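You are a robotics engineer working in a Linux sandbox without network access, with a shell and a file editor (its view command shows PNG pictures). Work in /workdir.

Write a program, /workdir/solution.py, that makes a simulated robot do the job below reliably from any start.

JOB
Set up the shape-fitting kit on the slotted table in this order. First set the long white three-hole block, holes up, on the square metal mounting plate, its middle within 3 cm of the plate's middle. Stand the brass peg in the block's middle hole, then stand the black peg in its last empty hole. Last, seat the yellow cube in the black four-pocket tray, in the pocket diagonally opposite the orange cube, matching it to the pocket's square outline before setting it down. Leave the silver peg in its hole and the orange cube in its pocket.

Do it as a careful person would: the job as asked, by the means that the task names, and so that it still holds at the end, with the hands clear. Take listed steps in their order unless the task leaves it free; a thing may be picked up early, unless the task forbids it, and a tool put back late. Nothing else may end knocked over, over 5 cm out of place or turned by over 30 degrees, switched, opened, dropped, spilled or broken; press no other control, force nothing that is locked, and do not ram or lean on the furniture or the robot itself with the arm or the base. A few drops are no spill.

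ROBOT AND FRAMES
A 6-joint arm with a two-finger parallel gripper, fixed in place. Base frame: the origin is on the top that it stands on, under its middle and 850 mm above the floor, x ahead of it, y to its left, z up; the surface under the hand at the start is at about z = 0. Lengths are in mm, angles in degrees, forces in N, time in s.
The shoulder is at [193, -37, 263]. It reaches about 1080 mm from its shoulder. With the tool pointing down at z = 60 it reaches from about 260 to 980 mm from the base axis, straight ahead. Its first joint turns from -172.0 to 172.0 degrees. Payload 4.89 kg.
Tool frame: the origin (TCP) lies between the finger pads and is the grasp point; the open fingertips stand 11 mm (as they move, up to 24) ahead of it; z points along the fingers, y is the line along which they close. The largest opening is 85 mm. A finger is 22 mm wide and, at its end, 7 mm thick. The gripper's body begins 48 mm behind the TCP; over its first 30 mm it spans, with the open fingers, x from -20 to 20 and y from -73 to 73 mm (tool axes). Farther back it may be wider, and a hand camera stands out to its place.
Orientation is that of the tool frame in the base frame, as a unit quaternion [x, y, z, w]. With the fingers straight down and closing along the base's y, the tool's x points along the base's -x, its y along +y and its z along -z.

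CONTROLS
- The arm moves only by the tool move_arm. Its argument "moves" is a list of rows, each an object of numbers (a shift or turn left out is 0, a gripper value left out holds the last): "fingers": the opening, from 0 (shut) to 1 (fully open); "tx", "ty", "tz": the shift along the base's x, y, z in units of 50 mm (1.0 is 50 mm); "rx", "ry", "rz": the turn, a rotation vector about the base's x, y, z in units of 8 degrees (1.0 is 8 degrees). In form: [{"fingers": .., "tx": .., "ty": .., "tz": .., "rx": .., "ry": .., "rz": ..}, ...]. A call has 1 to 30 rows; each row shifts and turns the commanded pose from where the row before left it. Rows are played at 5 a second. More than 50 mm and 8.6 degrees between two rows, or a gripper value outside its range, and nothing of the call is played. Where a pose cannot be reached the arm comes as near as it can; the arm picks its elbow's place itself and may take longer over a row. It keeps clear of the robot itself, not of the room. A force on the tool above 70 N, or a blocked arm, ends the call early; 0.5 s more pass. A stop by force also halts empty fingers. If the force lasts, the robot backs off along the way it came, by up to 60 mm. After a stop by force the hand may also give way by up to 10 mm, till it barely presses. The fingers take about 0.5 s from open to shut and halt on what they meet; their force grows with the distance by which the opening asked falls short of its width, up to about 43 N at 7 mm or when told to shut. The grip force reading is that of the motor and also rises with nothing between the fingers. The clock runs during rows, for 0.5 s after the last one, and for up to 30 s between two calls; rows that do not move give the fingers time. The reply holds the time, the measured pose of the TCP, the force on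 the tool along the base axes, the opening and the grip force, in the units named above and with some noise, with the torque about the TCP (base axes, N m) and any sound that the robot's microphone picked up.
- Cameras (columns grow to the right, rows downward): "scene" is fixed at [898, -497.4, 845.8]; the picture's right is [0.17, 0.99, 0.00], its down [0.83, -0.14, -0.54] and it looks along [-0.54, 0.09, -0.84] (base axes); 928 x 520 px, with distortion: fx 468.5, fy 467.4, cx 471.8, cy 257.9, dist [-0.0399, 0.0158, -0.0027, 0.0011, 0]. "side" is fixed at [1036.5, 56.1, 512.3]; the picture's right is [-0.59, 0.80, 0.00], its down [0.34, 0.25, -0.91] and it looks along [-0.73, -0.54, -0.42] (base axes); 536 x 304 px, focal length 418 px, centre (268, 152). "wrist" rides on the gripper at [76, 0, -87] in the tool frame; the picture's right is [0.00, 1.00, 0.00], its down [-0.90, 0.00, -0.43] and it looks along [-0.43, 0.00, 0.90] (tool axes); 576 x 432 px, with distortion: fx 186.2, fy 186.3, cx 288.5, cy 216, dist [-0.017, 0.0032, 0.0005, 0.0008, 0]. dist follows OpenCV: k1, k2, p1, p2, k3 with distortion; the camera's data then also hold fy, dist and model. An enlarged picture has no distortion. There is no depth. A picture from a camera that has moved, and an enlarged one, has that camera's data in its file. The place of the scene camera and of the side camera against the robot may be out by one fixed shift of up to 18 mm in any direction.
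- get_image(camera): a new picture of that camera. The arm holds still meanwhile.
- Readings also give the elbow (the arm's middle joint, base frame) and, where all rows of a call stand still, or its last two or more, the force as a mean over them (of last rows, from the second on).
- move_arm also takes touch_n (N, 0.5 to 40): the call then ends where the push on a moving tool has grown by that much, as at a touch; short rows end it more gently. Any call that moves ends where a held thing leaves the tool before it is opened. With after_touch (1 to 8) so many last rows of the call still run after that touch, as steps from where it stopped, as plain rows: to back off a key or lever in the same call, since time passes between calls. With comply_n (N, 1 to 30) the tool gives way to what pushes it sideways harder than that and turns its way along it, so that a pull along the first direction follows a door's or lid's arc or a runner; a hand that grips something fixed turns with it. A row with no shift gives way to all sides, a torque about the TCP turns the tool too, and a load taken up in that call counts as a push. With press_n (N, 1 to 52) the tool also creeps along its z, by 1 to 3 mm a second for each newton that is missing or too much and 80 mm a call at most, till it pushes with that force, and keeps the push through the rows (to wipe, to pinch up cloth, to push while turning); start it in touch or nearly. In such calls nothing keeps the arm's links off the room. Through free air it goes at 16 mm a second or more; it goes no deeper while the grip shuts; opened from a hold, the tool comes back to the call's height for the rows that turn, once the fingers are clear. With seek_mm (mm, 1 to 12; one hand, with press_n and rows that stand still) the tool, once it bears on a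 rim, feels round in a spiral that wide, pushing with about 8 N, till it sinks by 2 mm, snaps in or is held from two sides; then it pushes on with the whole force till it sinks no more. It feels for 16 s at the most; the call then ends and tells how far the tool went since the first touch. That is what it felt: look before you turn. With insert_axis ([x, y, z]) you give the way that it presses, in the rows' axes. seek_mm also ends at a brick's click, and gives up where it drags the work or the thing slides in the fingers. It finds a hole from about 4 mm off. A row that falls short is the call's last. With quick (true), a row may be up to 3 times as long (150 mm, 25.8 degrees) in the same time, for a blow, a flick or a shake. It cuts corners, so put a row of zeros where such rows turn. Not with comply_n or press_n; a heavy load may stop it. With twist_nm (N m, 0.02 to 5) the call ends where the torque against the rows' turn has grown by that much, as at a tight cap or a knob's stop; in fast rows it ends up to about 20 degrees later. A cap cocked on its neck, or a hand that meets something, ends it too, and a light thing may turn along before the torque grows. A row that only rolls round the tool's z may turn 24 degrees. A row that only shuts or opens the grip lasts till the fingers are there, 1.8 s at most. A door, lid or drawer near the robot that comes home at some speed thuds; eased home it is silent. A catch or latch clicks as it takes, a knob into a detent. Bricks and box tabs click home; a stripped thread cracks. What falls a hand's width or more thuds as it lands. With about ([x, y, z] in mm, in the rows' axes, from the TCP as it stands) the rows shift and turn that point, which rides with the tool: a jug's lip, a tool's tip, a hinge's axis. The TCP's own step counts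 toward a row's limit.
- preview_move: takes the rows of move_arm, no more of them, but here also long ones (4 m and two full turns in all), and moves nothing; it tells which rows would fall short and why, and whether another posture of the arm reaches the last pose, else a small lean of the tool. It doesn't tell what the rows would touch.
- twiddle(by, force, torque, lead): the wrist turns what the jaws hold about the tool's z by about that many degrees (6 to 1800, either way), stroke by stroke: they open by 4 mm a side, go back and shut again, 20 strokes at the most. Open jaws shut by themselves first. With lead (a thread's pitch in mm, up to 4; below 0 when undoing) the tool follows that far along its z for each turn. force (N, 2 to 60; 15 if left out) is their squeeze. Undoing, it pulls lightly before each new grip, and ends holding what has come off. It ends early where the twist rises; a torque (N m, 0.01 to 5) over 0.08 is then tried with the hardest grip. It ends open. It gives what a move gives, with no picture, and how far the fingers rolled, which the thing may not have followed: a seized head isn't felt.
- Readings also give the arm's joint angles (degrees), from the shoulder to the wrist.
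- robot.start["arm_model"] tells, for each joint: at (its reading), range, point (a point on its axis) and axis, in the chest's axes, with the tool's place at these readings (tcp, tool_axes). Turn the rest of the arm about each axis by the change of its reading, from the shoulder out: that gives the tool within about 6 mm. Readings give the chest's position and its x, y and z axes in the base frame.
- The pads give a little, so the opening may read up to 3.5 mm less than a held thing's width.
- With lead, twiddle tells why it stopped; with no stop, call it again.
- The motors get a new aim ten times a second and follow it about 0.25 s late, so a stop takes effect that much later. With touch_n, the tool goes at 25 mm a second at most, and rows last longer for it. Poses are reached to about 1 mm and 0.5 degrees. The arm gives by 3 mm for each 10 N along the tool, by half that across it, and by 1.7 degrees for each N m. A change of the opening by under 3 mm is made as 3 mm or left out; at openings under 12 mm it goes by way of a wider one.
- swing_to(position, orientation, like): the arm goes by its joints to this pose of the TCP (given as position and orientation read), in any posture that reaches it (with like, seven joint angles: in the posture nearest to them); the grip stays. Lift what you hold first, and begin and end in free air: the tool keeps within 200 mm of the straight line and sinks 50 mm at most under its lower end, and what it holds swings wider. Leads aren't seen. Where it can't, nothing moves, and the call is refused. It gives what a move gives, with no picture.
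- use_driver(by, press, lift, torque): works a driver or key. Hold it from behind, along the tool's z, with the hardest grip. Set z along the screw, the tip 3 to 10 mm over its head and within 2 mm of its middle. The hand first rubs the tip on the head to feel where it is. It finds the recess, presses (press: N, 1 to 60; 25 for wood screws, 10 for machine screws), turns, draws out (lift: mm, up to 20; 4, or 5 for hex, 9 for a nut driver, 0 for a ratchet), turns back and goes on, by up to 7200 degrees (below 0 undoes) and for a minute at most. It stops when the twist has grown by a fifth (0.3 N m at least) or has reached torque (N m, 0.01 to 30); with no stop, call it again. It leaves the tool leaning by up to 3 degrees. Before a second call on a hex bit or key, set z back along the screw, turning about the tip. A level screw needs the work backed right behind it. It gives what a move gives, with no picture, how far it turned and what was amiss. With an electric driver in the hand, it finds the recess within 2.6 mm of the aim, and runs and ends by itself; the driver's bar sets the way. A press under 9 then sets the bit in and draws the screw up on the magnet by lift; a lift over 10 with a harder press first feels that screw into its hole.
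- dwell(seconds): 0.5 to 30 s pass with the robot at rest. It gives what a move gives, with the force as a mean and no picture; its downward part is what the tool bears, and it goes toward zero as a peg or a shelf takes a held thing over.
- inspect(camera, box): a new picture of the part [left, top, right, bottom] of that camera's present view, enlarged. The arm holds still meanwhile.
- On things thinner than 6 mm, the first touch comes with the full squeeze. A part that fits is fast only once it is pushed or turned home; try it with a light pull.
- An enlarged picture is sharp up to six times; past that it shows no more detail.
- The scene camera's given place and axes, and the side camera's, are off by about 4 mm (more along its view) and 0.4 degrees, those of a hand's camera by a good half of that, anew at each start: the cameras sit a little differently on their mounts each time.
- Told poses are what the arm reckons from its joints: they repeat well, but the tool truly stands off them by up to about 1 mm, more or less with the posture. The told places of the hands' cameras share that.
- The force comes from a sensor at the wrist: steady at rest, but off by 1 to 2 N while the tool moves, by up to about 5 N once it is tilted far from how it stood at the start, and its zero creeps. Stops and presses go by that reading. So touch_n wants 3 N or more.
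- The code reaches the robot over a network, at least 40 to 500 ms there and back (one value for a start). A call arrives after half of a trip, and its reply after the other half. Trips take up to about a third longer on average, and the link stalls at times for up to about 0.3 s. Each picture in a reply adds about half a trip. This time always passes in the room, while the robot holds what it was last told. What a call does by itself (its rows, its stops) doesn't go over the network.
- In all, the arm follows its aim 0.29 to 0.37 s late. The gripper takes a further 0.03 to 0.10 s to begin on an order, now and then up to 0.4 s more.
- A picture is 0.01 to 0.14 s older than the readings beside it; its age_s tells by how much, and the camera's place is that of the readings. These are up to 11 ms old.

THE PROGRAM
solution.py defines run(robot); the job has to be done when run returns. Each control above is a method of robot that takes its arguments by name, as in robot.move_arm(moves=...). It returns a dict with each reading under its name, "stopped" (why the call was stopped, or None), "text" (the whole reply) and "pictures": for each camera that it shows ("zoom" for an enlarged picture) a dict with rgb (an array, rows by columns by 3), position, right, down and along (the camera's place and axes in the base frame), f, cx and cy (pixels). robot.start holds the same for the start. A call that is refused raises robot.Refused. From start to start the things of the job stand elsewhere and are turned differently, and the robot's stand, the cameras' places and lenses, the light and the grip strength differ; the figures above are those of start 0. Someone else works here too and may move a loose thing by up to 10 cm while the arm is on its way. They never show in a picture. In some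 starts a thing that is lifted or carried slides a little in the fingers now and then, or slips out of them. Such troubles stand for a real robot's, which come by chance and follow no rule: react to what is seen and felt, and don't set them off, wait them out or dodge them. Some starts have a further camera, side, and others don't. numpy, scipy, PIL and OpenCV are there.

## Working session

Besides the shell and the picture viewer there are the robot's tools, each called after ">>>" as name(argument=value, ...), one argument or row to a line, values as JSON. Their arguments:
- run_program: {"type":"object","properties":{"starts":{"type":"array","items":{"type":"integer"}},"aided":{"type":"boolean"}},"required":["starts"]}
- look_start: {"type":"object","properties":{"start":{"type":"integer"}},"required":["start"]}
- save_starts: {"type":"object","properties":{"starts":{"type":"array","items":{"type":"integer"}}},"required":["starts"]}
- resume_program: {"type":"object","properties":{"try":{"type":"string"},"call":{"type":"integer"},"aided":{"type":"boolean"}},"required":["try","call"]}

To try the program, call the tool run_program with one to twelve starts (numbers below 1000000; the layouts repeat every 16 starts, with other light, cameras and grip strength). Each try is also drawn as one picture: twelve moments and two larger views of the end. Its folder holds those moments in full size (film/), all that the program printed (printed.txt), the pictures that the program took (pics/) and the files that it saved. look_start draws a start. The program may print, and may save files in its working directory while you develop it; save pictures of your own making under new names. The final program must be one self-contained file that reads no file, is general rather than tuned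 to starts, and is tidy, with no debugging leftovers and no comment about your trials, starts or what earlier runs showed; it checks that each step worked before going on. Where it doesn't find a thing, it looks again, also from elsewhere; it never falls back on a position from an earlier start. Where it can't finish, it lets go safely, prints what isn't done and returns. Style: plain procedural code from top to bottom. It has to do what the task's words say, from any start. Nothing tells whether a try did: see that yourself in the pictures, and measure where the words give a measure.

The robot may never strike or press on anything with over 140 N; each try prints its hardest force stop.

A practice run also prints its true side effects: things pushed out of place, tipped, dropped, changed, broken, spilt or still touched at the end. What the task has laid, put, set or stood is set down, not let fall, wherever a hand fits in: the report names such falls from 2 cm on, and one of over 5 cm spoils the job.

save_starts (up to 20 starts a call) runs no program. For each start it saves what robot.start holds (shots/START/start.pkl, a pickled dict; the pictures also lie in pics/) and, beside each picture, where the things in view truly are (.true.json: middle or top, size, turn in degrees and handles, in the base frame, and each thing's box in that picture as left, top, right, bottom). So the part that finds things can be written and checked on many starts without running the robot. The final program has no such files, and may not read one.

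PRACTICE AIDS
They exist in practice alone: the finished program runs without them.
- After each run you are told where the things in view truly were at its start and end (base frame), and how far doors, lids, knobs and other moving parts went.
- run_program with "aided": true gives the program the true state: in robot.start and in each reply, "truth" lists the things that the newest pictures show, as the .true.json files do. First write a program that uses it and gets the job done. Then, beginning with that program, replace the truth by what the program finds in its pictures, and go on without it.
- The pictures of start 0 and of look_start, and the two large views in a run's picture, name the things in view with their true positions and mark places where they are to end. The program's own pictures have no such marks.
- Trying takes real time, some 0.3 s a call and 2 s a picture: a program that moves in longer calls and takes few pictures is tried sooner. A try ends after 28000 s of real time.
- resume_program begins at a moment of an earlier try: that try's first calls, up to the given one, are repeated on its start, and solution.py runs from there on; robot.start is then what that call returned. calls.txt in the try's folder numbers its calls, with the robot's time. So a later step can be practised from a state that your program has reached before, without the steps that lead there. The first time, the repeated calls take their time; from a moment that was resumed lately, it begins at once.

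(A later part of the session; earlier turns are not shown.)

>>> run_program(
  starts=[1000,1002,2001,2002,2003,2004,2005,2010,3000,3001,3003],
  aided=true,
)

```text
start 1000: the program ran to its end; ended at 532 s after 333 calls; force stops 0; side effects: none; picture: runs/010_start1000/film.png
truly, at the start (base frame, mm): peg block middle [337.0, -231.0, 15.0], turned 90.0 degrees; mounting plate top [165.0, -551.0, 15.0], turned 90.0 degrees; brass peg middle [275.0, -200.0, 30.0], turned 90.0 degrees; peg block's middle hole top [337.0, -231.0, 5.0], turned 90.0 degrees; plastic peg middle [597.0, -476.0, 30.0], turned 131.0 degrees; peg block's right hole top [337.0, -186.0, 5.0], turned 90.0 degrees; yellow cube middle [625.0, -584.0, 25.0], turned 102.0 degrees; pallet's back right pocket top [466.0, -520.0, 4.0], turned 90.0 degrees; feeder power switch middle [521.0, -191.0, 115.0], turned to -12.0 degrees (shut -12.0, open 12.0); socket screw middle [560.0, -176.0, 104.0], turned 173.0 degrees; hopper lid middle [603.0, -171.0, 148.0], turned to -0.0 degrees (shut 0.0, open 110.0); aluminium peg middle [337.0, -276.0, 35.0], turned 90.0 degrees; socket screw middle [604.0, -201.0, 104.0], turned 95.0 degrees; socket screw middle [595.0, -147.0, 104.0], turned 125.0 degrees; feeder cord middle [505.0, -70.0, 14.0]; screw feeder middle [620.0, -171.0, 75.0], turned 90.0 degrees
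truly, at the end (base frame, mm): peg block middle [163.0, -558.0, 30.0], turned 86.0 degrees; mounting plate top [165.0, -551.0, 15.0], turned 90.0 degrees; brass peg middle [162.0, -557.0, 50.0], turned 71.0 degrees; peg block's middle hole top [163.0, -558.0, 20.0], turned 86.0 degrees; plastic peg middle [167.0, -513.0, 50.0], turned 81.0 degrees; peg block's right hole top [166.0, -513.0, 20.0], turned 86.0 degrees; yellow cube middle [466.0, -520.0, 29.0], turned 90.0 degrees; pallet's back right pocket top [466.0, -520.0, 4.0], turned 90.0 degrees; aluminium peg middle [160.0, -601.0, 50.0], turned 85.0 degrees; red cube middle [152.0, -824.0, 25.0], turned 68.0 degrees; cube pallet middle [495.0, -550.0, 9.0], turned 90.0 degrees; orange cube middle [525.0, -579.0, 29.0], turned 90.0 degrees
truly, parts that move: feeder power switch turns from -12 (shut) to 12 (open) degrees: -12 at the start, -12 to -12 on the way, -12 at the end; hopper lid turns from 0 (shut) to 110 (open) degrees: -0 at the start, -0 to -0 on the way, -0 at the end; emergency stop button slides from 0 (shut) to 5 (open) mm: 0 at the start, 0 to 0 on the way, 0 at the end; pendant power button slides from 0 (shut) to 2 (open) mm: -0 at the start, -0 to -0 on the way, -0 at the end
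Trouble: the block is not where it was.
The block is in place.
Trouble: no way was found to take hold of the brass peg.
The brass peg is in place.
Trouble: no way was found to take hold of the black peg.
The black peg is in place.
Trouble: the yellow cube is not where it was.
The yellow cube is in place.
The kit is set up.

start 1002: the program ran to its end; ended at 2240 s after 1033 calls; force stops 0; side effects: none; picture: runs/010_start1002/film.png
truly, at the start (base frame, mm): peg block middle [804.0, 170.0, 15.0], turned 45.0 degrees; mounting plate top [398.0, 94.0, 15.0], turned 45.0 degrees; brass peg middle [725.0, 265.0, 30.0], turned 45.0 degrees; peg block's middle hole top [804.0, 170.0, 5.0], turned 45.0 degrees; plastic peg middle [958.0, -107.0, 30.0], turned -1.0 degrees; peg block's right hole top [836.0, 202.0, 5.0], turned 45.0 degrees; yellow cube middle [518.0, -562.0, 25.0], turned 6.0 degrees; pallet's back right pocket top [633.0, -96.0, 4.0], turned 45.0 degrees; orange cube middle [633.0, -180.0, 29.0], turned 45.0 degrees; cube pallet middle [633.0, -138.0, 9.0], turned 45.0 degrees; blue cube middle [442.0, -370.0, 25.0], turned 48.0 degrees; drilled aluminium bar middle [831.0, -342.0, 6.0], turned 45.0 degrees
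truly, at the end (base frame, mm): peg block middle [399.0, 94.0, 30.0], turned 45.0 degrees; mounting plate top [398.0, 94.0, 15.0], turned 45.0 degrees; brass peg middle [399.0, 93.0, 50.0], turned 141.0 degrees; peg block's middle hole top [399.0, 94.0, 20.0], turned 45.0 degrees; plastic peg middle [431.0, 126.0, 50.0], turned -15.0 degrees; peg block's right hole top [431.0, 126.0, 20.0], turned 45.0 degrees; yellow cube middle [634.0, -97.0, 29.0], turned 45.0 degrees; pallet's back right pocket top [633.0, -96.0, 4.0], turned 45.0 degrees; aluminium peg middle [367.0, 62.0, 50.0], turned 45.0 degrees; red cube middle [196.0, -89.0, 25.0], turned 23.0 degrees
truly, parts that move: feeder power switch turns from -12 (shut) to 12 (open) degrees: -12 at the start, -12 to -12 on the way, -12 at the end; hopper lid turns from 0 (shut) to 110 (open) degrees: -0 at the start, -0 to -0 on the way, -0 at the end; pendant power button slides from 0 (shut) to 2 (open) mm: -0 at the start, -0 to -0 on the way, -0 at the end; emergency stop button slides from 0 (shut) to 5 (open) mm: 0 at the start, 0 to 0 on the way, 0 at the end
Trouble: the block is not where it was.
The block is in place.
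Trouble: the brass peg is not where it was.
Trouble: the brass peg slipped out of the fingers.
Trouble: the brass peg slipped out of the fingers.
Trouble: no way was found to take hold of the brass peg.
Trouble: the brass peg slipped out of the fingers.
Trouble: the brass peg slipped out of the fingers.
Trouble: the brass peg slipped out of the fingers.
The brass peg is in place.
Trouble: the black peg is not where it was.
Trouble: the black peg slipped out of the fingers.
Trouble: the black peg slipped out of the fingers.
Trouble: the black peg slipped out of the fingers.
Trouble: the black peg slipped out of the fingers.
Trouble: the black peg slipped out of the fingers.
The black peg is in place.
Trouble: the yellow cube is not where it was.
The yellow cube is in place.
The kit is set up.

start 2001: the program crashed; ended at 159 s after 66 calls; force stops 0; side effects: peg block is still touched; picture: runs/010_start2001/film.png
truly, at the start (base frame, mm): peg block middle [437.0, -161.0, 15.0], turned 90.0 degrees; mounting plate top [215.0, -551.0, 15.0], turned 90.0 degrees; brass peg middle [325.0, -200.0, 30.0], turned 90.0 degrees; peg block's middle hole top [437.0, -161.0, 5.0], turned 90.0 degrees; plastic peg middle [558.0, -310.0, 30.0], turned -71.0 degrees; peg block's right hole top [437.0, -116.0, 5.0], turned 90.0 degrees; yellow cube middle [651.0, -635.0, 25.0], turned -2.0 degrees; pallet's back right pocket top [516.0, -520.0, 4.0], turned 90.0 degrees; hopper lid middle [653.0, -171.0, 148.0], turned to -0.0 degrees (shut 0.0, open 110.0); feeder cord middle [555.0, -70.0, 14.0]; socket screw middle [645.0, -147.0, 104.0], turned 125.0 degrees; feeder power switch middle [571.0, -191.0, 115.0], turned to -12.0 degrees (shut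 -12.0, open 12.0); socket screw middle [610.0, -176.0, 104.0], turned 173.0 degrees; feeder plug middle [702.0, -60.0, 29.0], turned 90.0 degrees; socket screw middle [654.0, -201.0, 104.0], turned 95.0 degrees; screw feeder middle [670.0, -171.0, 75.0], turned 90.0 degrees
truly, at the end (base frame, mm): peg block middle [436.0, -161.0, 59.0], turned 90.0 degrees; mounting plate top [215.0, -551.0, 15.0], turned 90.0 degrees; brass peg middle [325.0, -200.0, 30.0], turned 90.0 degrees; peg block's middle hole top [436.0, -161.0, 49.0], turned 90.0 degrees; plastic peg middle [558.0, -310.0, 30.0], turned -71.0 degrees; peg block's right hole top [437.0, -116.0, 49.0], turned 90.0 degrees; yellow cube middle [651.0, -635.0, 25.0], turned -2.0 degrees; pallet's back right pocket top [516.0, -520.0, 4.0], turned 90.0 degrees; aluminium peg middle [436.0, -206.0, 79.0], turned 90.0 degrees; feeder power switch middle [571.0, -191.0, 115.0], turned to -12.0 degrees (shut -12.0, open 12.0); feeder cord middle [555.0, -70.0, 14.0]; socket screw middle [610.0, -176.0, 104.0], turned 173.0 degrees; socket screw middle [645.0, -147.0, 104.0], turned 125.0 degrees; socket screw middle [654.0, -201.0, 104.0], turned 95.0 degrees; hopper lid middle [653.0, -171.0, 148.0], turned to -0.0 degrees (shut 0.0, open 110.0); screw feeder middle [670.0, -171.0, 75.0], turned 90.0 degrees
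truly, parts that move: hopper lid turns from 0 (shut) to 110 (open) degrees: -0 at the start, -0 to -0 on the way, -0 at the end; feeder power switch turns from -12 (shut) to 12 (open) degrees: -12 at the start, -12 to -12 on the way, -12 at the end
Traceback (most recent call last):
  File "solution.py", line 1167, in run
    try: _run(_Rob(robot))
         ~~~~^^^^^^^^^^^^^
  File "solution.py", line 1093, in run
    carry_out(state, state["held"]["name"] if state["held"] else undone(state)[0])
    ~~~~~~~~~^^^^^^^^^^^^^^^^^^^^^^^^^^^^^^^^^^^^^^^^^^^^^^^^^^^^^^^^^^^^^^^^^^^^^
  File "solution.py", line 1060, in carry_out
    goal = come_over_seat(state)
  File "solution.py", line 1199, in come_over_seat
    g=best_pose(s,seatings(s),(20,34)); g=g+np.r_[_rng.uniform(0,90 if n!='block' else 130)*heading(_rng.uniform(0,360)),0,0]
                                          ~^~~~~~~~~~~~~~~~~~~~~~~~~~~~~~~~~~~~~~~~~~~~~~~~~~~~~~~~~~~~~~~~~~~~~~~~~~~~~~~~~~
TypeError: unsupported operand type(s) for +: 'NoneType' and 'float'

start 2002: the program ran to its end; ended at 688 s after 343 calls; force stops 0; side effects: none; picture: runs/010_start2002/film.png
truly, at the start (base frame, mm): peg block middle [309.0, -425.0, 15.0], turned 0.0 degrees; mounting plate top [248.0, -215.0, 15.0], turned 0.0 degrees; brass peg middle [600.0, -325.0, 30.0], turned 0.0 degrees; peg block's middle hole top [309.0, -425.0, 5.0], turned 0.0 degrees; plastic peg middle [448.0, -649.0, 30.0], turned -3.0 degrees; peg block's right hole top [354.0, -425.0, 5.0], turned 0.0 degrees; yellow cube middle [101.0, -863.0, 25.0], turned -156.0 degrees; pallet's back right pocket top [279.0, -516.0, 4.0], turned 0.0 degrees; feeder power switch middle [608.0, -571.0, 115.0], turned to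 -12.0 degrees (shut -12.0, open 12.0); aluminium peg middle [264.0, -425.0, 35.0], turned 0.0 degrees; socket screw middle [624.0, -610.0, 104.0], turned 83.0 degrees; hopper lid middle [628.0, -653.0, 148.0], turned to -0.0 degrees (shut 0.0, open 110.0); socket screw middle [653.0, -645.0, 104.0], turned 35.0 degrees; cube pallet middle [250.0, -545.0, 9.0], turned 0.0 degrees; orange cube middle [220.0, -575.0, 29.0], turned 0.0 degrees; screw feeder middle [628.0, -670.0, 75.0], turned 0.0 degrees
truly, at the end (base frame, mm): peg block middle [247.0, -216.0, 30.0], turned 32.0 degrees; mounting plate top [248.0, -215.0, 15.0], turned 0.0 degrees; brass peg middle [248.0, -215.0, 50.0], turned 168.0 degrees; peg block's middle hole top [247.0, -216.0, 20.0], turned 32.0 degrees; plastic peg middle [286.0, -191.0, 50.0], turned -174.0 degrees; peg block's right hole top [285.0, -192.0, 20.0], turned 32.0 degrees; yellow cube middle [280.0, -516.0, 29.0], turned -180.0 degrees; pallet's back right pocket top [279.0, -515.0, 4.0], turned 0.0 degrees; aluminium peg middle [210.0, -239.0, 50.0], turned 5.0 degrees; red cube middle [-24.0, -202.0, 25.0], turned -22.0 degrees
truly, parts that move: feeder power switch turns from -12 (shut) to 12 (open) degrees: -12 at the start, -12 to -12 on the way, -12 at the end; hopper lid turns from 0 (shut) to 110 (open) degrees: -0 at the start, -0 to -0 on the way, -0 at the end; pendant power button slides from 0 (shut) to 2 (open) mm: -0 at the start, -0 to -0 on the way, -0 at the end; emergency stop button slides from 0 (shut) to 5 (open) mm: 0 at the start, 0 to 0 on the way, 0 at the end
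Trouble: the block slipped out of the fingers.
The block is in place.
Trouble: the brass peg slipped out of the fingers.
Trouble: the brass peg slipped out of the fingers.
Trouble: no way was found to take hold of the brass peg.
The brass peg is in place.
Trouble: the black peg slipped out of the fingers.
The black peg is in place.
Trouble: the yellow cube slipped out of the fingers.
The yellow cube is in place.
The kit is set up.

start 2003: the program crashed; ended at 164 s after 66 calls; force stops 0; side effects: peg block is still touched; picture: runs/010_start2003/film.png
truly, at the start (base frame, mm): peg block middle [586.0, 99.0, 15.0], turned 135.0 degrees; mounting plate top [542.0, -238.0, 15.0], turned 135.0 degrees; brass peg middle [371.0, 88.0, 30.0], turned 135.0 degrees; peg block's middle hole top [586.0, 99.0, 5.0], turned 135.0 degrees; plastic peg middle [486.0, 139.0, 30.0], turned -107.0 degrees; peg block's right hole top [555.0, 131.0, 5.0], turned 135.0 degrees; yellow cube middle [1033.0, -114.0, 25.0], turned -159.0 degrees; pallet's back right pocket top [733.0, -4.0, 4.0], turned 135.0 degrees; feeder power switch middle [539.0, 268.0, 115.0], turned to -12.0 degrees (shut -12.0, open 12.0); hopper lid middle [583.0, 340.0, 148.0], turned to -0.0 degrees (shut 0.0, open 110.0); socket screw middle [556.0, 306.0, 104.0], turned -142.0 degrees; socket screw middle [560.0, 352.0, 104.0], turned 170.0 degrees; socket screw middle [605.0, 320.0, 104.0], turned 140.0 degrees; feeder cord middle [442.0, 343.0, 14.0]; screw feeder middle [595.0, 353.0, 75.0], turned 135.0 degrees; feeder plug middle [539.0, 454.0, 29.0], turned 135.0 degrees
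truly, at the end (base frame, mm): peg block middle [587.0, 101.0, 59.0], turned 134.0 degrees; mounting plate top [542.0, -238.0, 15.0], turned 135.0 degrees; brass peg middle [371.0, 88.0, 30.0], turned 135.0 degrees; peg block's middle hole top [587.0, 101.0, 49.0], turned 134.0 degrees; plastic peg middle [486.0, 139.0, 30.0], turned -107.0 degrees; peg block's right hole top [555.0, 133.0, 49.0], turned 134.0 degrees; yellow cube middle [1033.0, -114.0, 25.0], turned -159.0 degrees; pallet's back right pocket top [733.0, -4.0, 4.0], turned 135.0 degrees; aluminium peg middle [618.0, 68.0, 79.0], turned 134.0 degrees; feeder power switch middle [539.0, 268.0, 115.0], turned to -12.0 degrees (shut -12.0, open 12.0); socket screw middle [556.0, 306.0, 104.0], turned -142.0 degrees; cube pallet middle [774.0, -4.0, 9.0], turned 135.0 degrees; hopper lid middle [583.0, 340.0, 148.0], turned to -0.0 degrees (shut 0.0, open 110.0); screw feeder middle [595.0, 353.0, 75.0], turned 135.0 degrees; orange cube middle [816.0, -4.0, 29.0], turned 135.0 degrees; feeder cord middle [442.0, 343.0, 14.0]
truly, parts that move: feeder power switch turns from -12 (shut) to 12 (open) degrees: -12 at the start, -12 to -12 on the way, -12 at the end; hopper lid turns from 0 (shut) to 110 (open) degrees: -0 at the start, -0 to -0 on the way, -0 at the end; pendant power button slides from 0 (shut) to 2 (open) mm: -0 at the start, -0 to -0 on the way, -0 at the end
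Traceback (most recent call last):
  File "solution.py", line 1167, in run
    try: _run(_Rob(robot))
         ~~~~^^^^^^^^^^^^^
  File "solution.py", line 1093, in run
    carry_out(state, state["held"]["name"] if state["held"] else undone(state)[0])
    ~~~~~~~~~^^^^^^^^^^^^^^^^^^^^^^^^^^^^^^^^^^^^^^^^^^^^^^^^^^^^^^^^^^^^^^^^^^^^^
  File "solution.py", line 1060, in carry_out
    goal = come_over_seat(state)
  File "solution.py", line 1199, in come_over_seat
    g=best_pose(s,seatings(s),(20,34)); g=g+np.r_[_rng.uniform(0,90 if n!='block' else 130)*heading(_rng.uniform(0,360)),0,0]
                                          ~^~~~~~~~~~~~~~~~~~~~~~~~~~~~~~~~~~~~~~~~~~~~~~~~~~~~~~~~~~~~~~~~~~~~~~~~~~~~~~~~~~
TypeError: unsupported operand type(s) for +: 'NoneType' and 'float'

start 2004: the program crashed; ended at 159 s after 65 calls; force stops 0; side effects: peg block is still touched; picture: runs/010_start2004/film.png
truly, at the start (base frame, mm): peg block middle [541.0, -150.0, 15.0], turned 0.0 degrees; mounting plate top [348.0, -215.0, 15.0], turned 0.0 degrees; brass peg middle [700.0, -325.0, 30.0], turned 0.0 degrees; peg block's middle hole top [541.0, -150.0, 5.0], turned 0.0 degrees; plastic peg middle [758.0, -439.0, 30.0], turned -18.0 degrees; peg block's right hole top [586.0, -150.0, 5.0], turned 0.0 degrees; yellow cube middle [77.0, -714.0, 25.0], turned 23.0 degrees; pallet's back right pocket top [379.0, -516.0, 4.0], turned 0.0 degrees; cube pallet middle [350.0, -545.0, 9.0], turned 0.0 degrees; orange cube middle [320.0, -575.0, 29.0], turned 0.0 degrees; aluminium peg middle [496.0, -150.0, 35.0], turned 0.0 degrees; feeder power switch middle [708.0, -571.0, 115.0], turned to -12.0 degrees (shut -12.0, open 12.0); socket screw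 middle [724.0, -610.0, 104.0], turned 83.0 degrees; socket screw middle [699.0, -654.0, 104.0], turned 5.0 degrees; hopper lid middle [728.0, -653.0, 148.0], turned to -0.0 degrees (shut 0.0, open 110.0); socket screw middle [753.0, -645.0, 104.0], turned 35.0 degrees
truly, at the end (base frame, mm): peg block middle [541.0, -150.0, 60.0], turned 0.0 degrees; mounting plate top [348.0, -215.0, 15.0], turned 0.0 degrees; brass peg middle [700.0, -325.0, 30.0], turned 0.0 degrees; peg block's middle hole top [541.0, -150.0, 50.0], turned 0.0 degrees; plastic peg middle [758.0, -439.0, 30.0], turned -18.0 degrees; peg block's right hole top [586.0, -150.0, 49.0], turned 0.0 degrees; yellow cube middle [77.0, -714.0, 25.0], turned 23.0 degrees; pallet's back right pocket top [379.0, -516.0, 4.0], turned 0.0 degrees; aluminium peg middle [496.0, -150.0, 80.0], turned 0.0 degrees; cube pallet middle [350.0, -545.0, 9.0], turned 0.0 degrees
truly, parts that move: feeder power switch turns from -12 (shut) to 12 (open) degrees: -12 at the start, -12 to -12 on the way, -12 at the end; hopper lid turns from 0 (shut) to 110 (open) degrees: -0 at the start, -0 to -0 on the way, -0 at the end; emergency stop button slides from 0 (shut) to 5 (open) mm: 0 at the start, 0 to 0 on the way, 0 at the end; pendant power button slides from 0 (shut) to 2 (open) mm: -0 at the start, -0 to -0 on the way, -0 at the end
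Traceback (most recent call last):
  File "solution.py", line 1167, in run
    try: _run(_Rob(robot))
         ~~~~^^^^^^^^^^^^^
  File "solution.py", line 1093, in run
    carry_out(state, state["held"]["name"] if state["held"] else undone(state)[0])
    ~~~~~~~~~^^^^^^^^^^^^^^^^^^^^^^^^^^^^^^^^^^^^^^^^^^^^^^^^^^^^^^^^^^^^^^^^^^^^^
  File "solution.py", line 1060, in carry_out
    goal = come_over_seat(state)
  File "solution.py", line 1199, in come_over_seat
    g=best_pose(s,seatings(s),(20,34)); g=g+np.r_[_rng.uniform(0,90 if n!='block' else 130)*heading(_rng.uniform(0,360)),0,0]
                                          ~^~~~~~~~~~~~~~~~~~~~~~~~~~~~~~~~~~~~~~~~~~~~~~~~~~~~~~~~~~~~~~~~~~~~~~~~~~~~~~~~~~
TypeError: unsupported operand type(s) for +: 'NoneType' and 'float'

start 2005: the program crashed; ended at 175 s after 66 calls; force stops 0; side effects: peg block is still touched; picture: runs/010_start2005/film.png
truly, at the start (base frame, mm): peg block middle [351.0, -475.0, 15.0], turned 90.0 degrees; mounting plate top [215.0, -551.0, 15.0], turned 90.0 degrees; brass peg middle [325.0, -200.0, 30.0], turned 90.0 degrees; peg block's middle hole top [351.0, -475.0, 5.0], turned 90.0 degrees; plastic peg middle [440.0, -357.0, 30.0], turned 164.0 degrees; peg block's right hole top [351.0, -430.0, 5.0], turned 90.0 degrees; yellow cube middle [439.0, -765.0, 25.0], turned -58.0 degrees; pallet's back right pocket top [516.0, -520.0, 4.0], turned 90.0 degrees; aluminium peg middle [351.0, -520.0, 35.0], turned 90.0 degrees; red cube middle [202.0, -824.0, 25.0], turned 68.0 degrees
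truly, at the end (base frame, mm): peg block middle [352.0, -474.0, 59.0], turned 90.0 degrees; mounting plate top [215.0, -551.0, 15.0], turned 90.0 degrees; brass peg middle [325.0, -200.0, 30.0], turned 90.0 degrees; peg block's middle hole top [351.0, -474.0, 49.0], turned 90.0 degrees; plastic peg middle [440.0, -357.0, 30.0], turned 164.0 degrees; peg block's right hole top [352.0, -429.0, 49.0], turned 90.0 degrees; yellow cube middle [439.0, -765.0, 25.0], turned -58.0 degrees; pallet's back right pocket top [516.0, -520.0, 4.0], turned 90.0 degrees; aluminium peg middle [351.0, -520.0, 79.0], turned 90.0 degrees; cube pallet middle [545.0, -550.0, 9.0], turned 90.0 degrees; orange cube middle [575.0, -579.0, 29.0], turned 90.0 degrees; feeder power switch middle [571.0, -191.0, 115.0], turned to -12.0 degrees (shut -12.0, open 12.0); hopper lid middle [653.0, -171.0, 148.0], turned to -0.0 degrees (shut 0.0, open 110.0); screw feeder middle [670.0, -171.0, 75.0], turned 90.0 degrees; feeder cord middle [555.0, -70.0, 14.0]; red cube middle [202.0, -824.0, 25.0], turned 68.0 degrees
truly, parts that move: feeder power switch turns from -12 (shut) to 12 (open) degrees: -12 at the start, -12 to -12 on the way, -12 at the end; hopper lid turns from 0 (shut) to 110 (open) degrees: -0 at the start, -0 to -0 on the way, -0 at the end
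Traceback (most recent call last):
  File "solution.py", line 1167, in run
    try: _run(_Rob(robot))
         ~~~~^^^^^^^^^^^^^
  File "solution.py", line 1093, in run
    carry_out(state, state["held"]["name"] if state["held"] else undone(state)[0])
    ~~~~~~~~~^^^^^^^^^^^^^^^^^^^^^^^^^^^^^^^^^^^^^^^^^^^^^^^^^^^^^^^^^^^^^^^^^^^^^
  File "solution.py", line 1060, in carry_out
    goal = come_over_seat(state)
  File "solution.py", line 1199, in come_over_seat
    g=best_pose(s,seatings(s),(20,34)); g=g+np.r_[_rng.uniform(0,90 if n!='block' else 130)*heading(_rng.uniform(0,360)),0,0]
                                          ~^~~~~~~~~~~~~~~~~~~~~~~~~~~~~~~~~~~~~~~~~~~~~~~~~~~~~~~~~~~~~~~~~~~~~~~~~~~~~~~~~~
TypeError: unsupported operand type(s) for +: 'NoneType' and 'float'

start 2010: the program crashed; ended at 157 s after 66 calls; force stops 0; side effects: peg block is still touched; picture: runs/010_start2010/film.png
truly, at the start (base frame, mm): peg block middle [804.0, 171.0, 15.0], turned 45.0 degrees; mounting plate top [398.0, 95.0, 15.0], turned 45.0 degrees; brass peg middle [725.0, 265.0, 30.0], turned 45.0 degrees; peg block's middle hole top [804.0, 171.0, 5.0], turned 45.0 degrees; plastic peg middle [958.0, -107.0, 30.0], turned -1.0 degrees; peg block's right hole top [836.0, 202.0, 5.0], turned 45.0 degrees; yellow cube middle [518.0, -562.0, 25.0], turned 6.0 degrees; pallet's back right pocket top [633.0, -96.0, 4.0], turned 45.0 degrees; blue cube middle [442.0, -370.0, 25.0], turned 48.0 degrees; orange cube middle [633.0, -180.0, 29.0], turned 45.0 degrees; white cube middle [144.0, -247.0, 25.0], turned 20.0 degrees; cube pallet middle [633.0, -138.0, 9.0], turned 45.0 degrees; red cube middle [196.0, -89.0, 25.0], turned 23.0 degrees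; blue cube middle [121.0, -156.0, 25.0], turned 57.0 degrees
truly, at the end (base frame, mm): peg block middle [805.0, 170.0, 59.0], turned 45.0 degrees; mounting plate top [398.0, 95.0, 15.0], turned 45.0 degrees; brass peg middle [725.0, 265.0, 30.0], turned 45.0 degrees; peg block's middle hole top [805.0, 170.0, 49.0], turned 45.0 degrees; plastic peg middle [958.0, -107.0, 30.0], turned -1.0 degrees; peg block's right hole top [836.0, 202.0, 49.0], turned 45.0 degrees; yellow cube middle [518.0, -562.0, 25.0], turned 6.0 degrees; aluminium peg middle [773.0, 138.0, 79.0], turned 45.0 degrees; feeder power switch middle [904.0, 98.0, 115.0], turned to -12.0 degrees (shut -12.0, open 12.0); socket screw middle [943.0, 81.0, 104.0], turned 128.0 degrees; feeder cord middle [979.0, 194.0, 14.0]; socket screw middle [956.0, 32.0, 104.0], turned 50.0 degrees; socket screw middle [988.0, 77.0, 104.0], turned 80.0 degrees; hopper lid middle [977.0, 54.0, 148.0], turned to -0.0 degrees (shut 0.0, open 110.0); screw feeder middle [989.0, 41.0, 75.0], turned 45.0 degrees; feeder plug middle [1090.0, 97.0, 29.0], turned 45.0 degrees
truly, parts that move: feeder power switch turns from -12 (shut) to 12 (open) degrees: -12 at the start, -12 to -12 on the way, -12 at the end; hopper lid turns from 0 (shut) to 110 (open) degrees: -0 at the start, -0 to -0 on the way, -0 at the end; pendant power button slides from 0 (shut) to 2 (open) mm: -0 at the start, -0 to -0 on the way, -0 at the end; emergency stop button slides from 0 (shut) to 5 (open) mm: 0 at the start, 0 to 0 on the way, 0 at the end
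Traceback (most recent call last):
  File "solution.py", line 1167, in run
    try: _run(_Rob(robot))
         ~~~~^^^^^^^^^^^^^
  File "solution.py", line 1093, in run
    carry_out(state, state["held"]["name"] if state["held"] else undone(state)[0])
    ~~~~~~~~~^^^^^^^^^^^^^^^^^^^^^^^^^^^^^^^^^^^^^^^^^^^^^^^^^^^^^^^^^^^^^^^^^^^^^
  File "solution.py", line 1060, in carry_out
    goal = come_over_seat(state)
  File "solution.py", line 1199, in come_over_seat
    g=best_pose(s,seatings(s),(20,34)); g=g+np.r_[_rng.uniform(0,90 if n!='block' else 130)*heading(_rng.uniform(0,360)),0,0]
                                          ~^~~~~~~~~~~~~~~~~~~~~~~~~~~~~~~~~~~~~~~~~~~~~~~~~~~~~~~~~~~~~~~~~~~~~~~~~~~~~~~~~~
TypeError: unsupported operand type(s) for +: 'NoneType' and 'float'

start 3000: the program crashed; ended at 209 s after 96 calls; force stops 0; side effects: brass peg is still touched; picture: runs/010_start3000/film.png
truly, at the start (base frame, mm): peg block middle [337.0, -231.0, 15.0], turned 90.0 degrees; mounting plate top [165.0, -551.0, 15.0], turned 90.0 degrees; brass peg middle [275.0, -200.0, 30.0], turned 90.0 degrees; peg block's middle hole top [337.0, -231.0, 5.0], turned 90.0 degrees; plastic peg middle [597.0, -476.0, 30.0], turned 131.0 degrees; peg block's right hole top [337.0, -186.0, 5.0], turned 90.0 degrees; yellow cube middle [625.0, -584.0, 25.0], turned 102.0 degrees; pallet's back right pocket top [466.0, -520.0, 4.0], turned 90.0 degrees; feeder power switch middle [521.0, -191.0, 115.0], turned to -12.0 degrees (shut -12.0, open 12.0); aluminium peg middle [337.0, -276.0, 35.0], turned 90.0 degrees; socket screw middle [560.0, -176.0, 104.0], turned 173.0 degrees; hopper lid middle [603.0, -171.0, 148.0], turned to -0.0 degrees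 (shut 0.0, open 110.0); socket screw middle [595.0, -147.0, 104.0], turned 125.0 degrees; cube pallet middle [495.0, -550.0, 9.0], turned 90.0 degrees; orange cube middle [525.0, -579.0, 29.0], turned 90.0 degrees; screw feeder middle [620.0, -171.0, 75.0], turned 90.0 degrees
truly, at the end (base frame, mm): peg block middle [165.0, -553.0, 30.0], turned 90.0 degrees; mounting plate top [165.0, -551.0, 15.0], turned 90.0 degrees; brass peg middle [273.0, -200.0, 75.0], turned 90.0 degrees; peg block's middle hole top [165.0, -553.0, 20.0], turned 90.0 degrees; plastic peg middle [597.0, -476.0, 30.0], turned 131.0 degrees; peg block's right hole top [165.0, -508.0, 20.0], turned 90.0 degrees; yellow cube middle [625.0, -584.0, 25.0], turned 102.0 degrees; pallet's back right pocket top [466.0, -520.0, 4.0], turned 90.0 degrees; feeder cord middle [505.0, -70.0, 14.0]; socket screw middle [560.0, -176.0, 104.0], turned 173.0 degrees; socket screw middle [595.0, -147.0, 104.0], turned 125.0 degrees; hopper lid middle [603.0, -171.0, 148.0], turned to -0.0 degrees (shut 0.0, open 110.0); screw feeder middle [620.0, -171.0, 75.0], turned 90.0 degrees; aluminium peg middle [165.0, -598.0, 50.0], turned 90.0 degrees; feeder plug middle [652.0, -60.0, 29.0], turned 90.0 degrees; cube pallet middle [495.0, -550.0, 9.0], turned 90.0 degrees
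truly, parts that move: feeder power switch turns from -12 (shut) to 12 (open) degrees: -12 at the start, -12 to -12 on the way, -12 at the end; hopper lid turns from 0 (shut) to 110 (open) degrees: -0 at the start, -0 to -0 on the way, -0 at the end
The block is in place.
Traceback (most recent call last):
  File "solution.py", line 1167, in run
    try: _run(_Rob(robot))
         ~~~~^^^^^^^^^^^^^
  File "solution.py", line 1093, in run
    carry_out(state, state["held"]["name"] if state["held"] else undone(state)[0])
    ~~~~~~~~~^^^^^^^^^^^^^^^^^^^^^^^^^^^^^^^^^^^^^^^^^^^^^^^^^^^^^^^^^^^^^^^^^^^^^
  File "solution.py", line 1057, in carry_out
    pick(state, name)
    ~~~~^^^^^^^^^^^^^
  File "solution.py", line 1193, in pick
    g=best_pose(s,o,(20,30)); travel(s,g); follow(s,[raised(g,20),g]); _drop(s)
                              ~~~~~~^^^^^
  File "solution.py", line 616, in travel
    follow(state, route(state, goal))
                  ~~~~~^^^^^^^^^^^^^
  File "solution.py", line 1142, in g
    r=f(*a,**k)
  File "solution.py", line 541, in route
    start, goal, held = pose_of(state), unwound(goal), state["held"]
                                        ~~~~~~~^^^^^^
  File "solution.py", line 496, in unwound
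    arm = posture(pose)
  File "solution.py", line 483, in posture
    axes = tool_axes(pose)
  File "solution.py", line 75, in tool_axes
    return turn(pose[3], 180.0 - pose[4])
                ~~~~^^^
TypeError: 'NoneType' object is not subscriptable

start 3001: the program crashed; ended at 220 s after 94 calls; force stops 0; side effects: brass peg is still touched; picture: runs/010_start3001/film.png
truly, at the start (base frame, mm): peg block middle [463.0, -171.0, 15.0], turned 0.0 degrees; mounting plate top [248.0, -215.0, 15.0], turned 0.0 degrees; brass peg middle [600.0, -325.0, 30.0], turned 0.0 degrees; peg block's middle hole top [463.0, -171.0, 5.0], turned 0.0 degrees; plastic peg middle [653.0, -459.0, 30.0], turned 74.0 degrees; peg block's right hole top [508.0, -171.0, 5.0], turned 0.0 degrees; yellow cube middle [68.0, -861.0, 25.0], turned -138.0 degrees; pallet's back right pocket top [279.0, -516.0, 4.0], turned 0.0 degrees; aluminium peg middle [418.0, -171.0, 35.0], turned 0.0 degrees
truly, at the end (base frame, mm): peg block middle [249.0, -215.0, 30.0], turned 0.0 degrees; mounting plate top [248.0, -215.0, 15.0], turned 0.0 degrees; brass peg middle [599.0, -325.0, 74.0], turned 0.0 degrees; peg block's middle hole top [249.0, -215.0, 20.0], turned 0.0 degrees; plastic peg middle [653.0, -459.0, 30.0], turned 74.0 degrees; peg block's right hole top [294.0, -215.0, 20.0], turned 0.0 degrees; yellow cube middle [68.0, -861.0, 25.0], turned -138.0 degrees; pallet's back right pocket top [279.0, -516.0, 4.0], turned 0.0 degrees; feeder power switch middle [608.0, -571.0, 115.0], turned to -12.0 degrees (shut -12.0, open 12.0); feeder cord middle [730.0, -555.0, 14.0]; socket screw middle [624.0, -610.0, 104.0], turned 83.0 degrees;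 socket screw middle [653.0, -645.0, 104.0], turned 35.0 degrees; socket screw middle [599.0, -654.0, 104.0], turned 5.0 degrees; hopper lid middle [628.0, -653.0, 148.0], turned to -0.0 degrees (shut 0.0, open 110.0); screw feeder middle [628.0, -670.0, 75.0], turned 0.0 degrees; feeder plug middle [739.0, -702.0, 29.0], turned 0.0 degrees
truly, parts that move: feeder power switch turns from -12 (shut) to 12 (open) degrees: -12 at the start, -12 to -12 on the way, -12 at the end; hopper lid turns from 0 (shut) to 110 (open) degrees: -0 at the start, -0 to -0 on the way, -0 at the end; pendant power button slides from 0 (shut) to 2 (open) mm: -0 at the start, -0 to -0 on the way, -0 at the end; emergency stop button slides from 0 (shut) to 5 (open) mm: 0 at the start, 0 to 0 on the way, 0 at the end
The block is in place.
Traceback (most recent call last):
  File "solution.py", line 1167, in run
    try: _run(_Rob(robot))
         ~~~~^^^^^^^^^^^^^
  File "solution.py", line 1093, in run
    carry_out(state, state["held"]["name"] if state["held"] else undone(state)[0])
    ~~~~~~~~~^^^^^^^^^^^^^^^^^^^^^^^^^^^^^^^^^^^^^^^^^^^^^^^^^^^^^^^^^^^^^^^^^^^^^
  File "solution.py", line 1057, in carry_out
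    pick(state, name)
    ~~~~^^^^^^^^^^^^^
  File "solution.py", line 1193, in pick
    g=best_pose(s,o,(20,30)); travel(s,g); follow(s,[raised(g,20),g]); _drop(s)
                              ~~~~~~^^^^^
  File "solution.py", line 616, in travel
    follow(state, route(state, goal))
                  ~~~~~^^^^^^^^^^^^^
  File "solution.py", line 1142, in g
    r=f(*a,**k)
  File "solution.py", line 541, in route
    start, goal, held = pose_of(state), unwound(goal), state["held"]
                                        ~~~~~~~^^^^^^
  File "solution.py", line 496, in unwound
    arm = posture(pose)
  File "solution.py", line 483, in posture
    axes = tool_axes(pose)
  File "solution.py", line 75, in tool_axes
    return turn(pose[3], 180.0 - pose[4])
                ~~~~^^^
TypeError: 'NoneType' object is not subscriptable

start 3003: the program crashed; ended at 194 s after 94 calls; force stops 0; side effects: brass peg is still touched; picture: runs/010_start3003/film.png
truly, at the start (base frame, mm): peg block middle [229.0, -272.0, 15.0], turned 90.0 degrees; mounting plate top [215.0, -551.0, 15.0], turned 90.0 degrees; brass peg middle [325.0, -200.0, 30.0], turned 90.0 degrees; peg block's middle hole top [229.0, -272.0, 5.0], turned 90.0 degrees; plastic peg middle [308.0, -326.0, 30.0], turned 179.0 degrees; peg block's right hole top [229.0, -227.0, 5.0], turned 90.0 degrees; yellow cube middle [604.0, -753.0, 25.0], turned 93.0 degrees; pallet's back right pocket top [516.0, -520.0, 4.0], turned 90.0 degrees; hopper lid middle [653.0, -171.0, 148.0], turned to -0.0 degrees (shut 0.0, open 110.0); feeder power switch middle [571.0, -191.0, 115.0], turned to -12.0 degrees (shut -12.0, open 12.0); socket screw middle [610.0, -176.0, 104.0], turned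 173.0 degrees; socket screw middle [645.0, -147.0, 104.0], turned 125.0 degrees; socket screw middle [654.0, -201.0, 104.0], turned 95.0 degrees; screw feeder middle [670.0, -171.0, 75.0], turned 90.0 degrees; feeder cord middle [555.0, -70.0, 14.0]; feeder plug middle [702.0, -60.0, 29.0], turned 90.0 degrees
truly, at the end (base frame, mm): peg block middle [216.0, -552.0, 30.0], turned 90.0 degrees; mounting plate top [215.0, -551.0, 15.0], turned 90.0 degrees; brass peg middle [323.0, -200.0, 75.0], turned 90.0 degrees; peg block's middle hole top [216.0, -552.0, 20.0], turned 90.0 degrees; plastic peg middle [308.0, -326.0, 30.0], turned 179.0 degrees; peg block's right hole top [216.0, -507.0, 20.0], turned 90.0 degrees; yellow cube middle [604.0, -753.0, 25.0], turned 93.0 degrees; pallet's back right pocket top [516.0, -520.0, 4.0], turned 90.0 degrees; feeder power switch middle [571.0, -191.0, 115.0], turned to -12.0 degrees (shut -12.0, open 12.0); feeder cord middle [555.0, -70.0, 14.0]; hopper lid middle [653.0, -171.0, 148.0], turned to -0.0 degrees (shut 0.0, open 110.0); screw feeder middle [670.0, -171.0, 75.0], turned 90.0 degrees; aluminium peg middle [216.0, -597.0, 50.0], turned 90.0 degrees; cube pallet middle [545.0, -550.0, 9.0], turned 90.0 degrees
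truly, parts that move: hopper lid turns from 0 (shut) to 110 (open) degrees: -0 at the start, -0 to -0 on the way, -0 at the end; feeder power switch turns from -12 (shut) to 12 (open) degrees: -12 at the start, -12 to -12 on the way, -12 at the end
The block is in place.
Traceback (most recent call last):
  File "solution.py", line 1167, in run
    try: _run(_Rob(robot))
         ~~~~^^^^^^^^^^^^^
  File "solution.py", line 1093, in run
    carry_out(state, state["held"]["name"] if state["held"] else undone(state)[0])
    ~~~~~~~~~^^^^^^^^^^^^^^^^^^^^^^^^^^^^^^^^^^^^^^^^^^^^^^^^^^^^^^^^^^^^^^^^^^^^^
  File "solution.py", line 1057, in carry_out
    pick(state, name)
    ~~~~^^^^^^^^^^^^^
  File "solution.py", line 1193, in pick
    g=best_pose(s,o,(20,30)); travel(s,g); follow(s,[raised(g,20),g]); _drop(s)
                              ~~~~~~^^^^^
  File "solution.py", line 616, in travel
    follow(state, route(state, goal))
                  ~~~~~^^^^^^^^^^^^^
  File "solution.py", line 1142, in g
    r=f(*a,**k)
  File "solution.py", line 541, in route
    start, goal, held = pose_of(state), unwound(goal), state["held"]
                                        ~~~~~~~^^^^^^
  File "solution.py", line 496, in unwound
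    arm = posture(pose)
  File "solution.py", line 483, in posture
    axes = tool_axes(pose)
  File "solution.py", line 75, in tool_axes
    return turn(pose[3], 180.0 - pose[4])
                ~~~~^^^
TypeError: 'NoneType' object is not subscriptable
```

```bash
cd /workdir
grep -v "search" runs/010_start1000/log.txt | sed -n 2,48p | cut -c1-150; echo; grep -B4 -A6 "no way" runs/010_start2002/log.txt runs/010_start1002/log.txt -h | grep -v search | cut -c1-170
```

```text
  135 confirm #27 True block [ 338.3 -231.2   15. ] y90 up1.00 s0.95 ERR [ 1.3 -0.2 -0. ] tilt0 bl0.89 si0.74 si0.44
  135 @@ belief moved block [-47.1 -36.    0. ]
  135  pose [ 291.  -273.3   23.7  -91.2    0. ] 11.2
  143 ## Trouble: the block is not where it was.
  150 confirm #30 False block [ 293.5 -268.2   15. ] y-95 up1.00 s0.06 ERR [-43.5 -37.2  -0. ] tilt0 bl0.06 si0.19 si0.21
  169 confirm #36 True block [ 338.3 -231.2   15. ] y90 up1.00 s0.96 ERR [ 1.3 -0.2 -0. ] tilt0 bl0.89 si0.73 si0.44
  169  pose [ 338.3 -237.2   23.7  -90.     0. ] 7.5
  177  again #37 block [ 338.1 -231.    15. ] y90 up1.00 s0.99 ERR [ 1.1 -0.  -0. ] tilt0
  182  lower False [ 338.5 -237.2   23.7  -90.     0.2] [-0.6, 0.4, 0.7]
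  182  again #38 block [ 338.1 -231.    15. ] y90 up1.00 s0.94 ERR [ 1.1  0.  -0. ] tilt0
  185  grip #39 [6.3 0.2 8.4] tilt -0.1 block [ 338.1 -230.7   60.3] y90 up1.00 s0.91 ERR [ 0.1 -0.7  0.3] tilt0 F 22.4
  185  pose [ 165.8 -558.3   38.5  -90.1    0.3] 4.7
  185  route z99
  193  grip #40 [6.2 0.2 8.5] tilt 0.1 block [ 165.6 -552.1   89.2] y90 up1.00 s0.96 ERR [ 0.6 -0.1  0.2] tilt0 F 22.4
  193  line [  0.1  -0.1 -59.2  -0.1  -0.2] block [ 165.6 -552.1   89.2] y90 up1.00 s0.96 ERR [ 0.6 -0.1  0.2] tilt0
  196  grip #41 [6.2 0.6 8.6] tilt 0.2 block [ 166.  -551.8   44.5] y90 up1.00 s0.95 ERR [ 1.  -0.8 -0.5] tilt1 F 23.4
  196  line [ -0.1  -0.3 -14.5   0.3   0.3] block [ 166.  -551.8   44.5] y90 up1.00 s0.95 ERR [ 1.  -0.8 -0.5] tilt1
  199    stop [165.5, -558.2, 38.6] [-0.1, 0.7, -1.7] stopped in row 8: the force on the tool changed by as much as was aske
  199  lower True [ 165.5 -558.2   38.6  -90.4    0.1] [-0.1, 0.7, -1.7]
  208 confirm #43 True block [ 166. -552.   30.] y90 up1.00 s1.00 ERR [ 1.  0. -0.] tilt0 bl0.92 si0.71 si0.45
  208 ## The block is in place.
  214 confirm #45 True brass peg [ 276.  -200.3   30. ] y0 up1.00 s0.91 ERR [ 1.  -0.3 -0. ] tilt0 
  214 @@ belief moved brass peg [-31.8  -5.8   0. ]
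  214    preview would fall short: row 4 (row 4: the arm would meet the robot's body; short by 4.0 mm and 0.0 degrees; no clear posture reaches the la
  214    preview would fall short: row 4 (row 4: the arm would meet the robot's body; short by 4.0 mm and 0.0 degrees; no clear posture reaches the la
  214    preview would fall short: row 4 (row 4: the arm would meet the robot's body; short by 4.0 mm and 0.0 degrees; no clear posture reaches the la
  214    preview would fall short: row 4 (row 4: the arm would meet the robot's body; short by 3.0 mm and 0.0 degrees; no clear posture reaches the la
  214    preview would fall short: row 4 (row 4: the arm would meet the robot's body; short by 4.0 mm and 0.0 degrees; no clear posture reaches the la
  214    preview would fall short: row 4 (row 4: the arm would meet the robot's body; short by 3.0 mm and 0.0 degrees; no clear posture reaches the la
  214    preview would fall short: row 4 (row 4: the arm would meet the robot's body; short by 6.0 mm and 0.0 degrees; no clear posture reaches the la
  214    preview would fall short: row 5 (row 5: the arm would meet the robot's body; short by 3.0 mm and 0.0 degrees; no clear posture reaches the la
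  214    preview would fall short: row 4 (row 4: the arm would meet the robot's body; short by 6.0 mm and 0.0 degrees; no clear posture reaches the la
  214    preview would fall short: row 5 (row 5: the arm would meet the robot's body; short by 3.0 mm and 0.0 degrees; no clear posture reaches the la
  214    preview would fall short: row 4 (row 4: the arm would meet the robot's body; short by 6.0 mm and 0.0 degrees; no clear posture reaches the la
  214    preview would fall short: row 5 (row 5: the arm would meet the robot's body; short by 3.0 mm and 0.0 degrees; no clear posture reaches the la
  214  pose None None
  214    preview would fall short: row 4 (row 4: the arm would meet the robot's body; short by 4.0 mm and 0.0 degrees; no clear posture reaches the la
  214    preview would fall short: row 4 (row 4: the arm would meet the robot's body; short by 4.0 mm and 0.0 degrees; no clear posture reaches the la
  214    preview would fall short: row 4 (row 4: the arm would meet the robot's body; short by 4.0 mm and 0.0 degrees; no clear posture reaches the la
  214    preview would fall short: row 4 (row 4: the arm would meet the robot's body; short by 3.0 mm and 0.0 degrees; no clear posture reaches the la
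  214    preview would fall short: row 4 (row 4: the arm would meet the robot's body; short by 4.0 mm and 0.0 degrees; no clear posture reaches the la
  214    preview would fall short: row 4 (row 4: the arm would meet the robot's body; short by 3.0 mm and 0.0 degrees; no clear posture reaches the la
  214    preview would fall short: row 4 (row 4: the arm would meet the robot's body; short by 6.0 mm and 0.0 degrees; no clear posture reaches the la
  214    preview would fall short: row 5 (row 5: the arm would meet the robot's body; short by 3.0 mm and 0.0 degrees; no clear posture reaches the la
  214    preview would fall short: row 4 (row 4: the arm would meet the robot's body; short by 6.0 mm and 0.0 degrees; no clear posture reaches the la
  214    preview would fall short: row 5 (row 5: the arm would meet the robot's body; short by 3.0 mm and 0.0 degrees; no clear posture reaches the la
  214    preview would fall short: row 4 (row 4: the arm would meet the robot's body; short by 6.0 mm and 0.0 degrees; no clear posture reaches the la

  347 confirm #58 True block [ 247.5 -216.1   30. ] y32 up1.00 s0.92 ERR [ 0.5 -1.1  0. ] tilt0 bl0.84 si0.89 si0.36
  353 confirm #60 True brass peg [ 284.6 -169.    26. ] y-147 up1.00 s0.56 ERR [  1.6  -1.  -49. ] tilt0 
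  353  pose None None
  353  pose None None
  353 ## Trouble: no way was found to take hold of the brass peg.
  360 confirm #62 True block [ 247.5 -216.    30. ] y33 up1.00 s0.91 ERR [ 0.5 -1.   0. ] tilt0 bl0.83 si0.87 si0.34
  366 confirm #64 False brass peg [ 284.6 -168.7   26. ] y-147 up1.00 s0.51 ERR [  1.6  -0.7 -49. ] tilt0 
--
  781  pose None None
  781  pose None None
  781  pose None None
  781  pose None None
  781 ## Trouble: no way was found to take hold of the brass peg.
  789 confirm #137 True block [398.7  93.9  30. ] y45 up1.00 s0.87 ERR [-1.3 -0.1 -0. ] tilt0 bl0.80 si0.67 si0.12
  798 confirm #139 True brass peg [724.4  17.3  11.5] y-174 up0.02 s0.78 ERR [-1.6  0.3  1.5] tilt90 
  798  pose [710.4  31.2  29.  135.1 -44.4] 49.1
  811  again #140 brass peg [724.8  18.1  11.5] y-174 up0.02 s0.99 ERR [-1.2  1.1  1.5] tilt90
  818  lower False [711.4  32.2  28.9 134.8 -44.4] [1.4, -0.9, -1.1]
  818  again #141 brass peg [724.7  17.5  11.5] y-174 up0.02 s0.98 ERR [-1.3  0.5  1.5] tilt90
```

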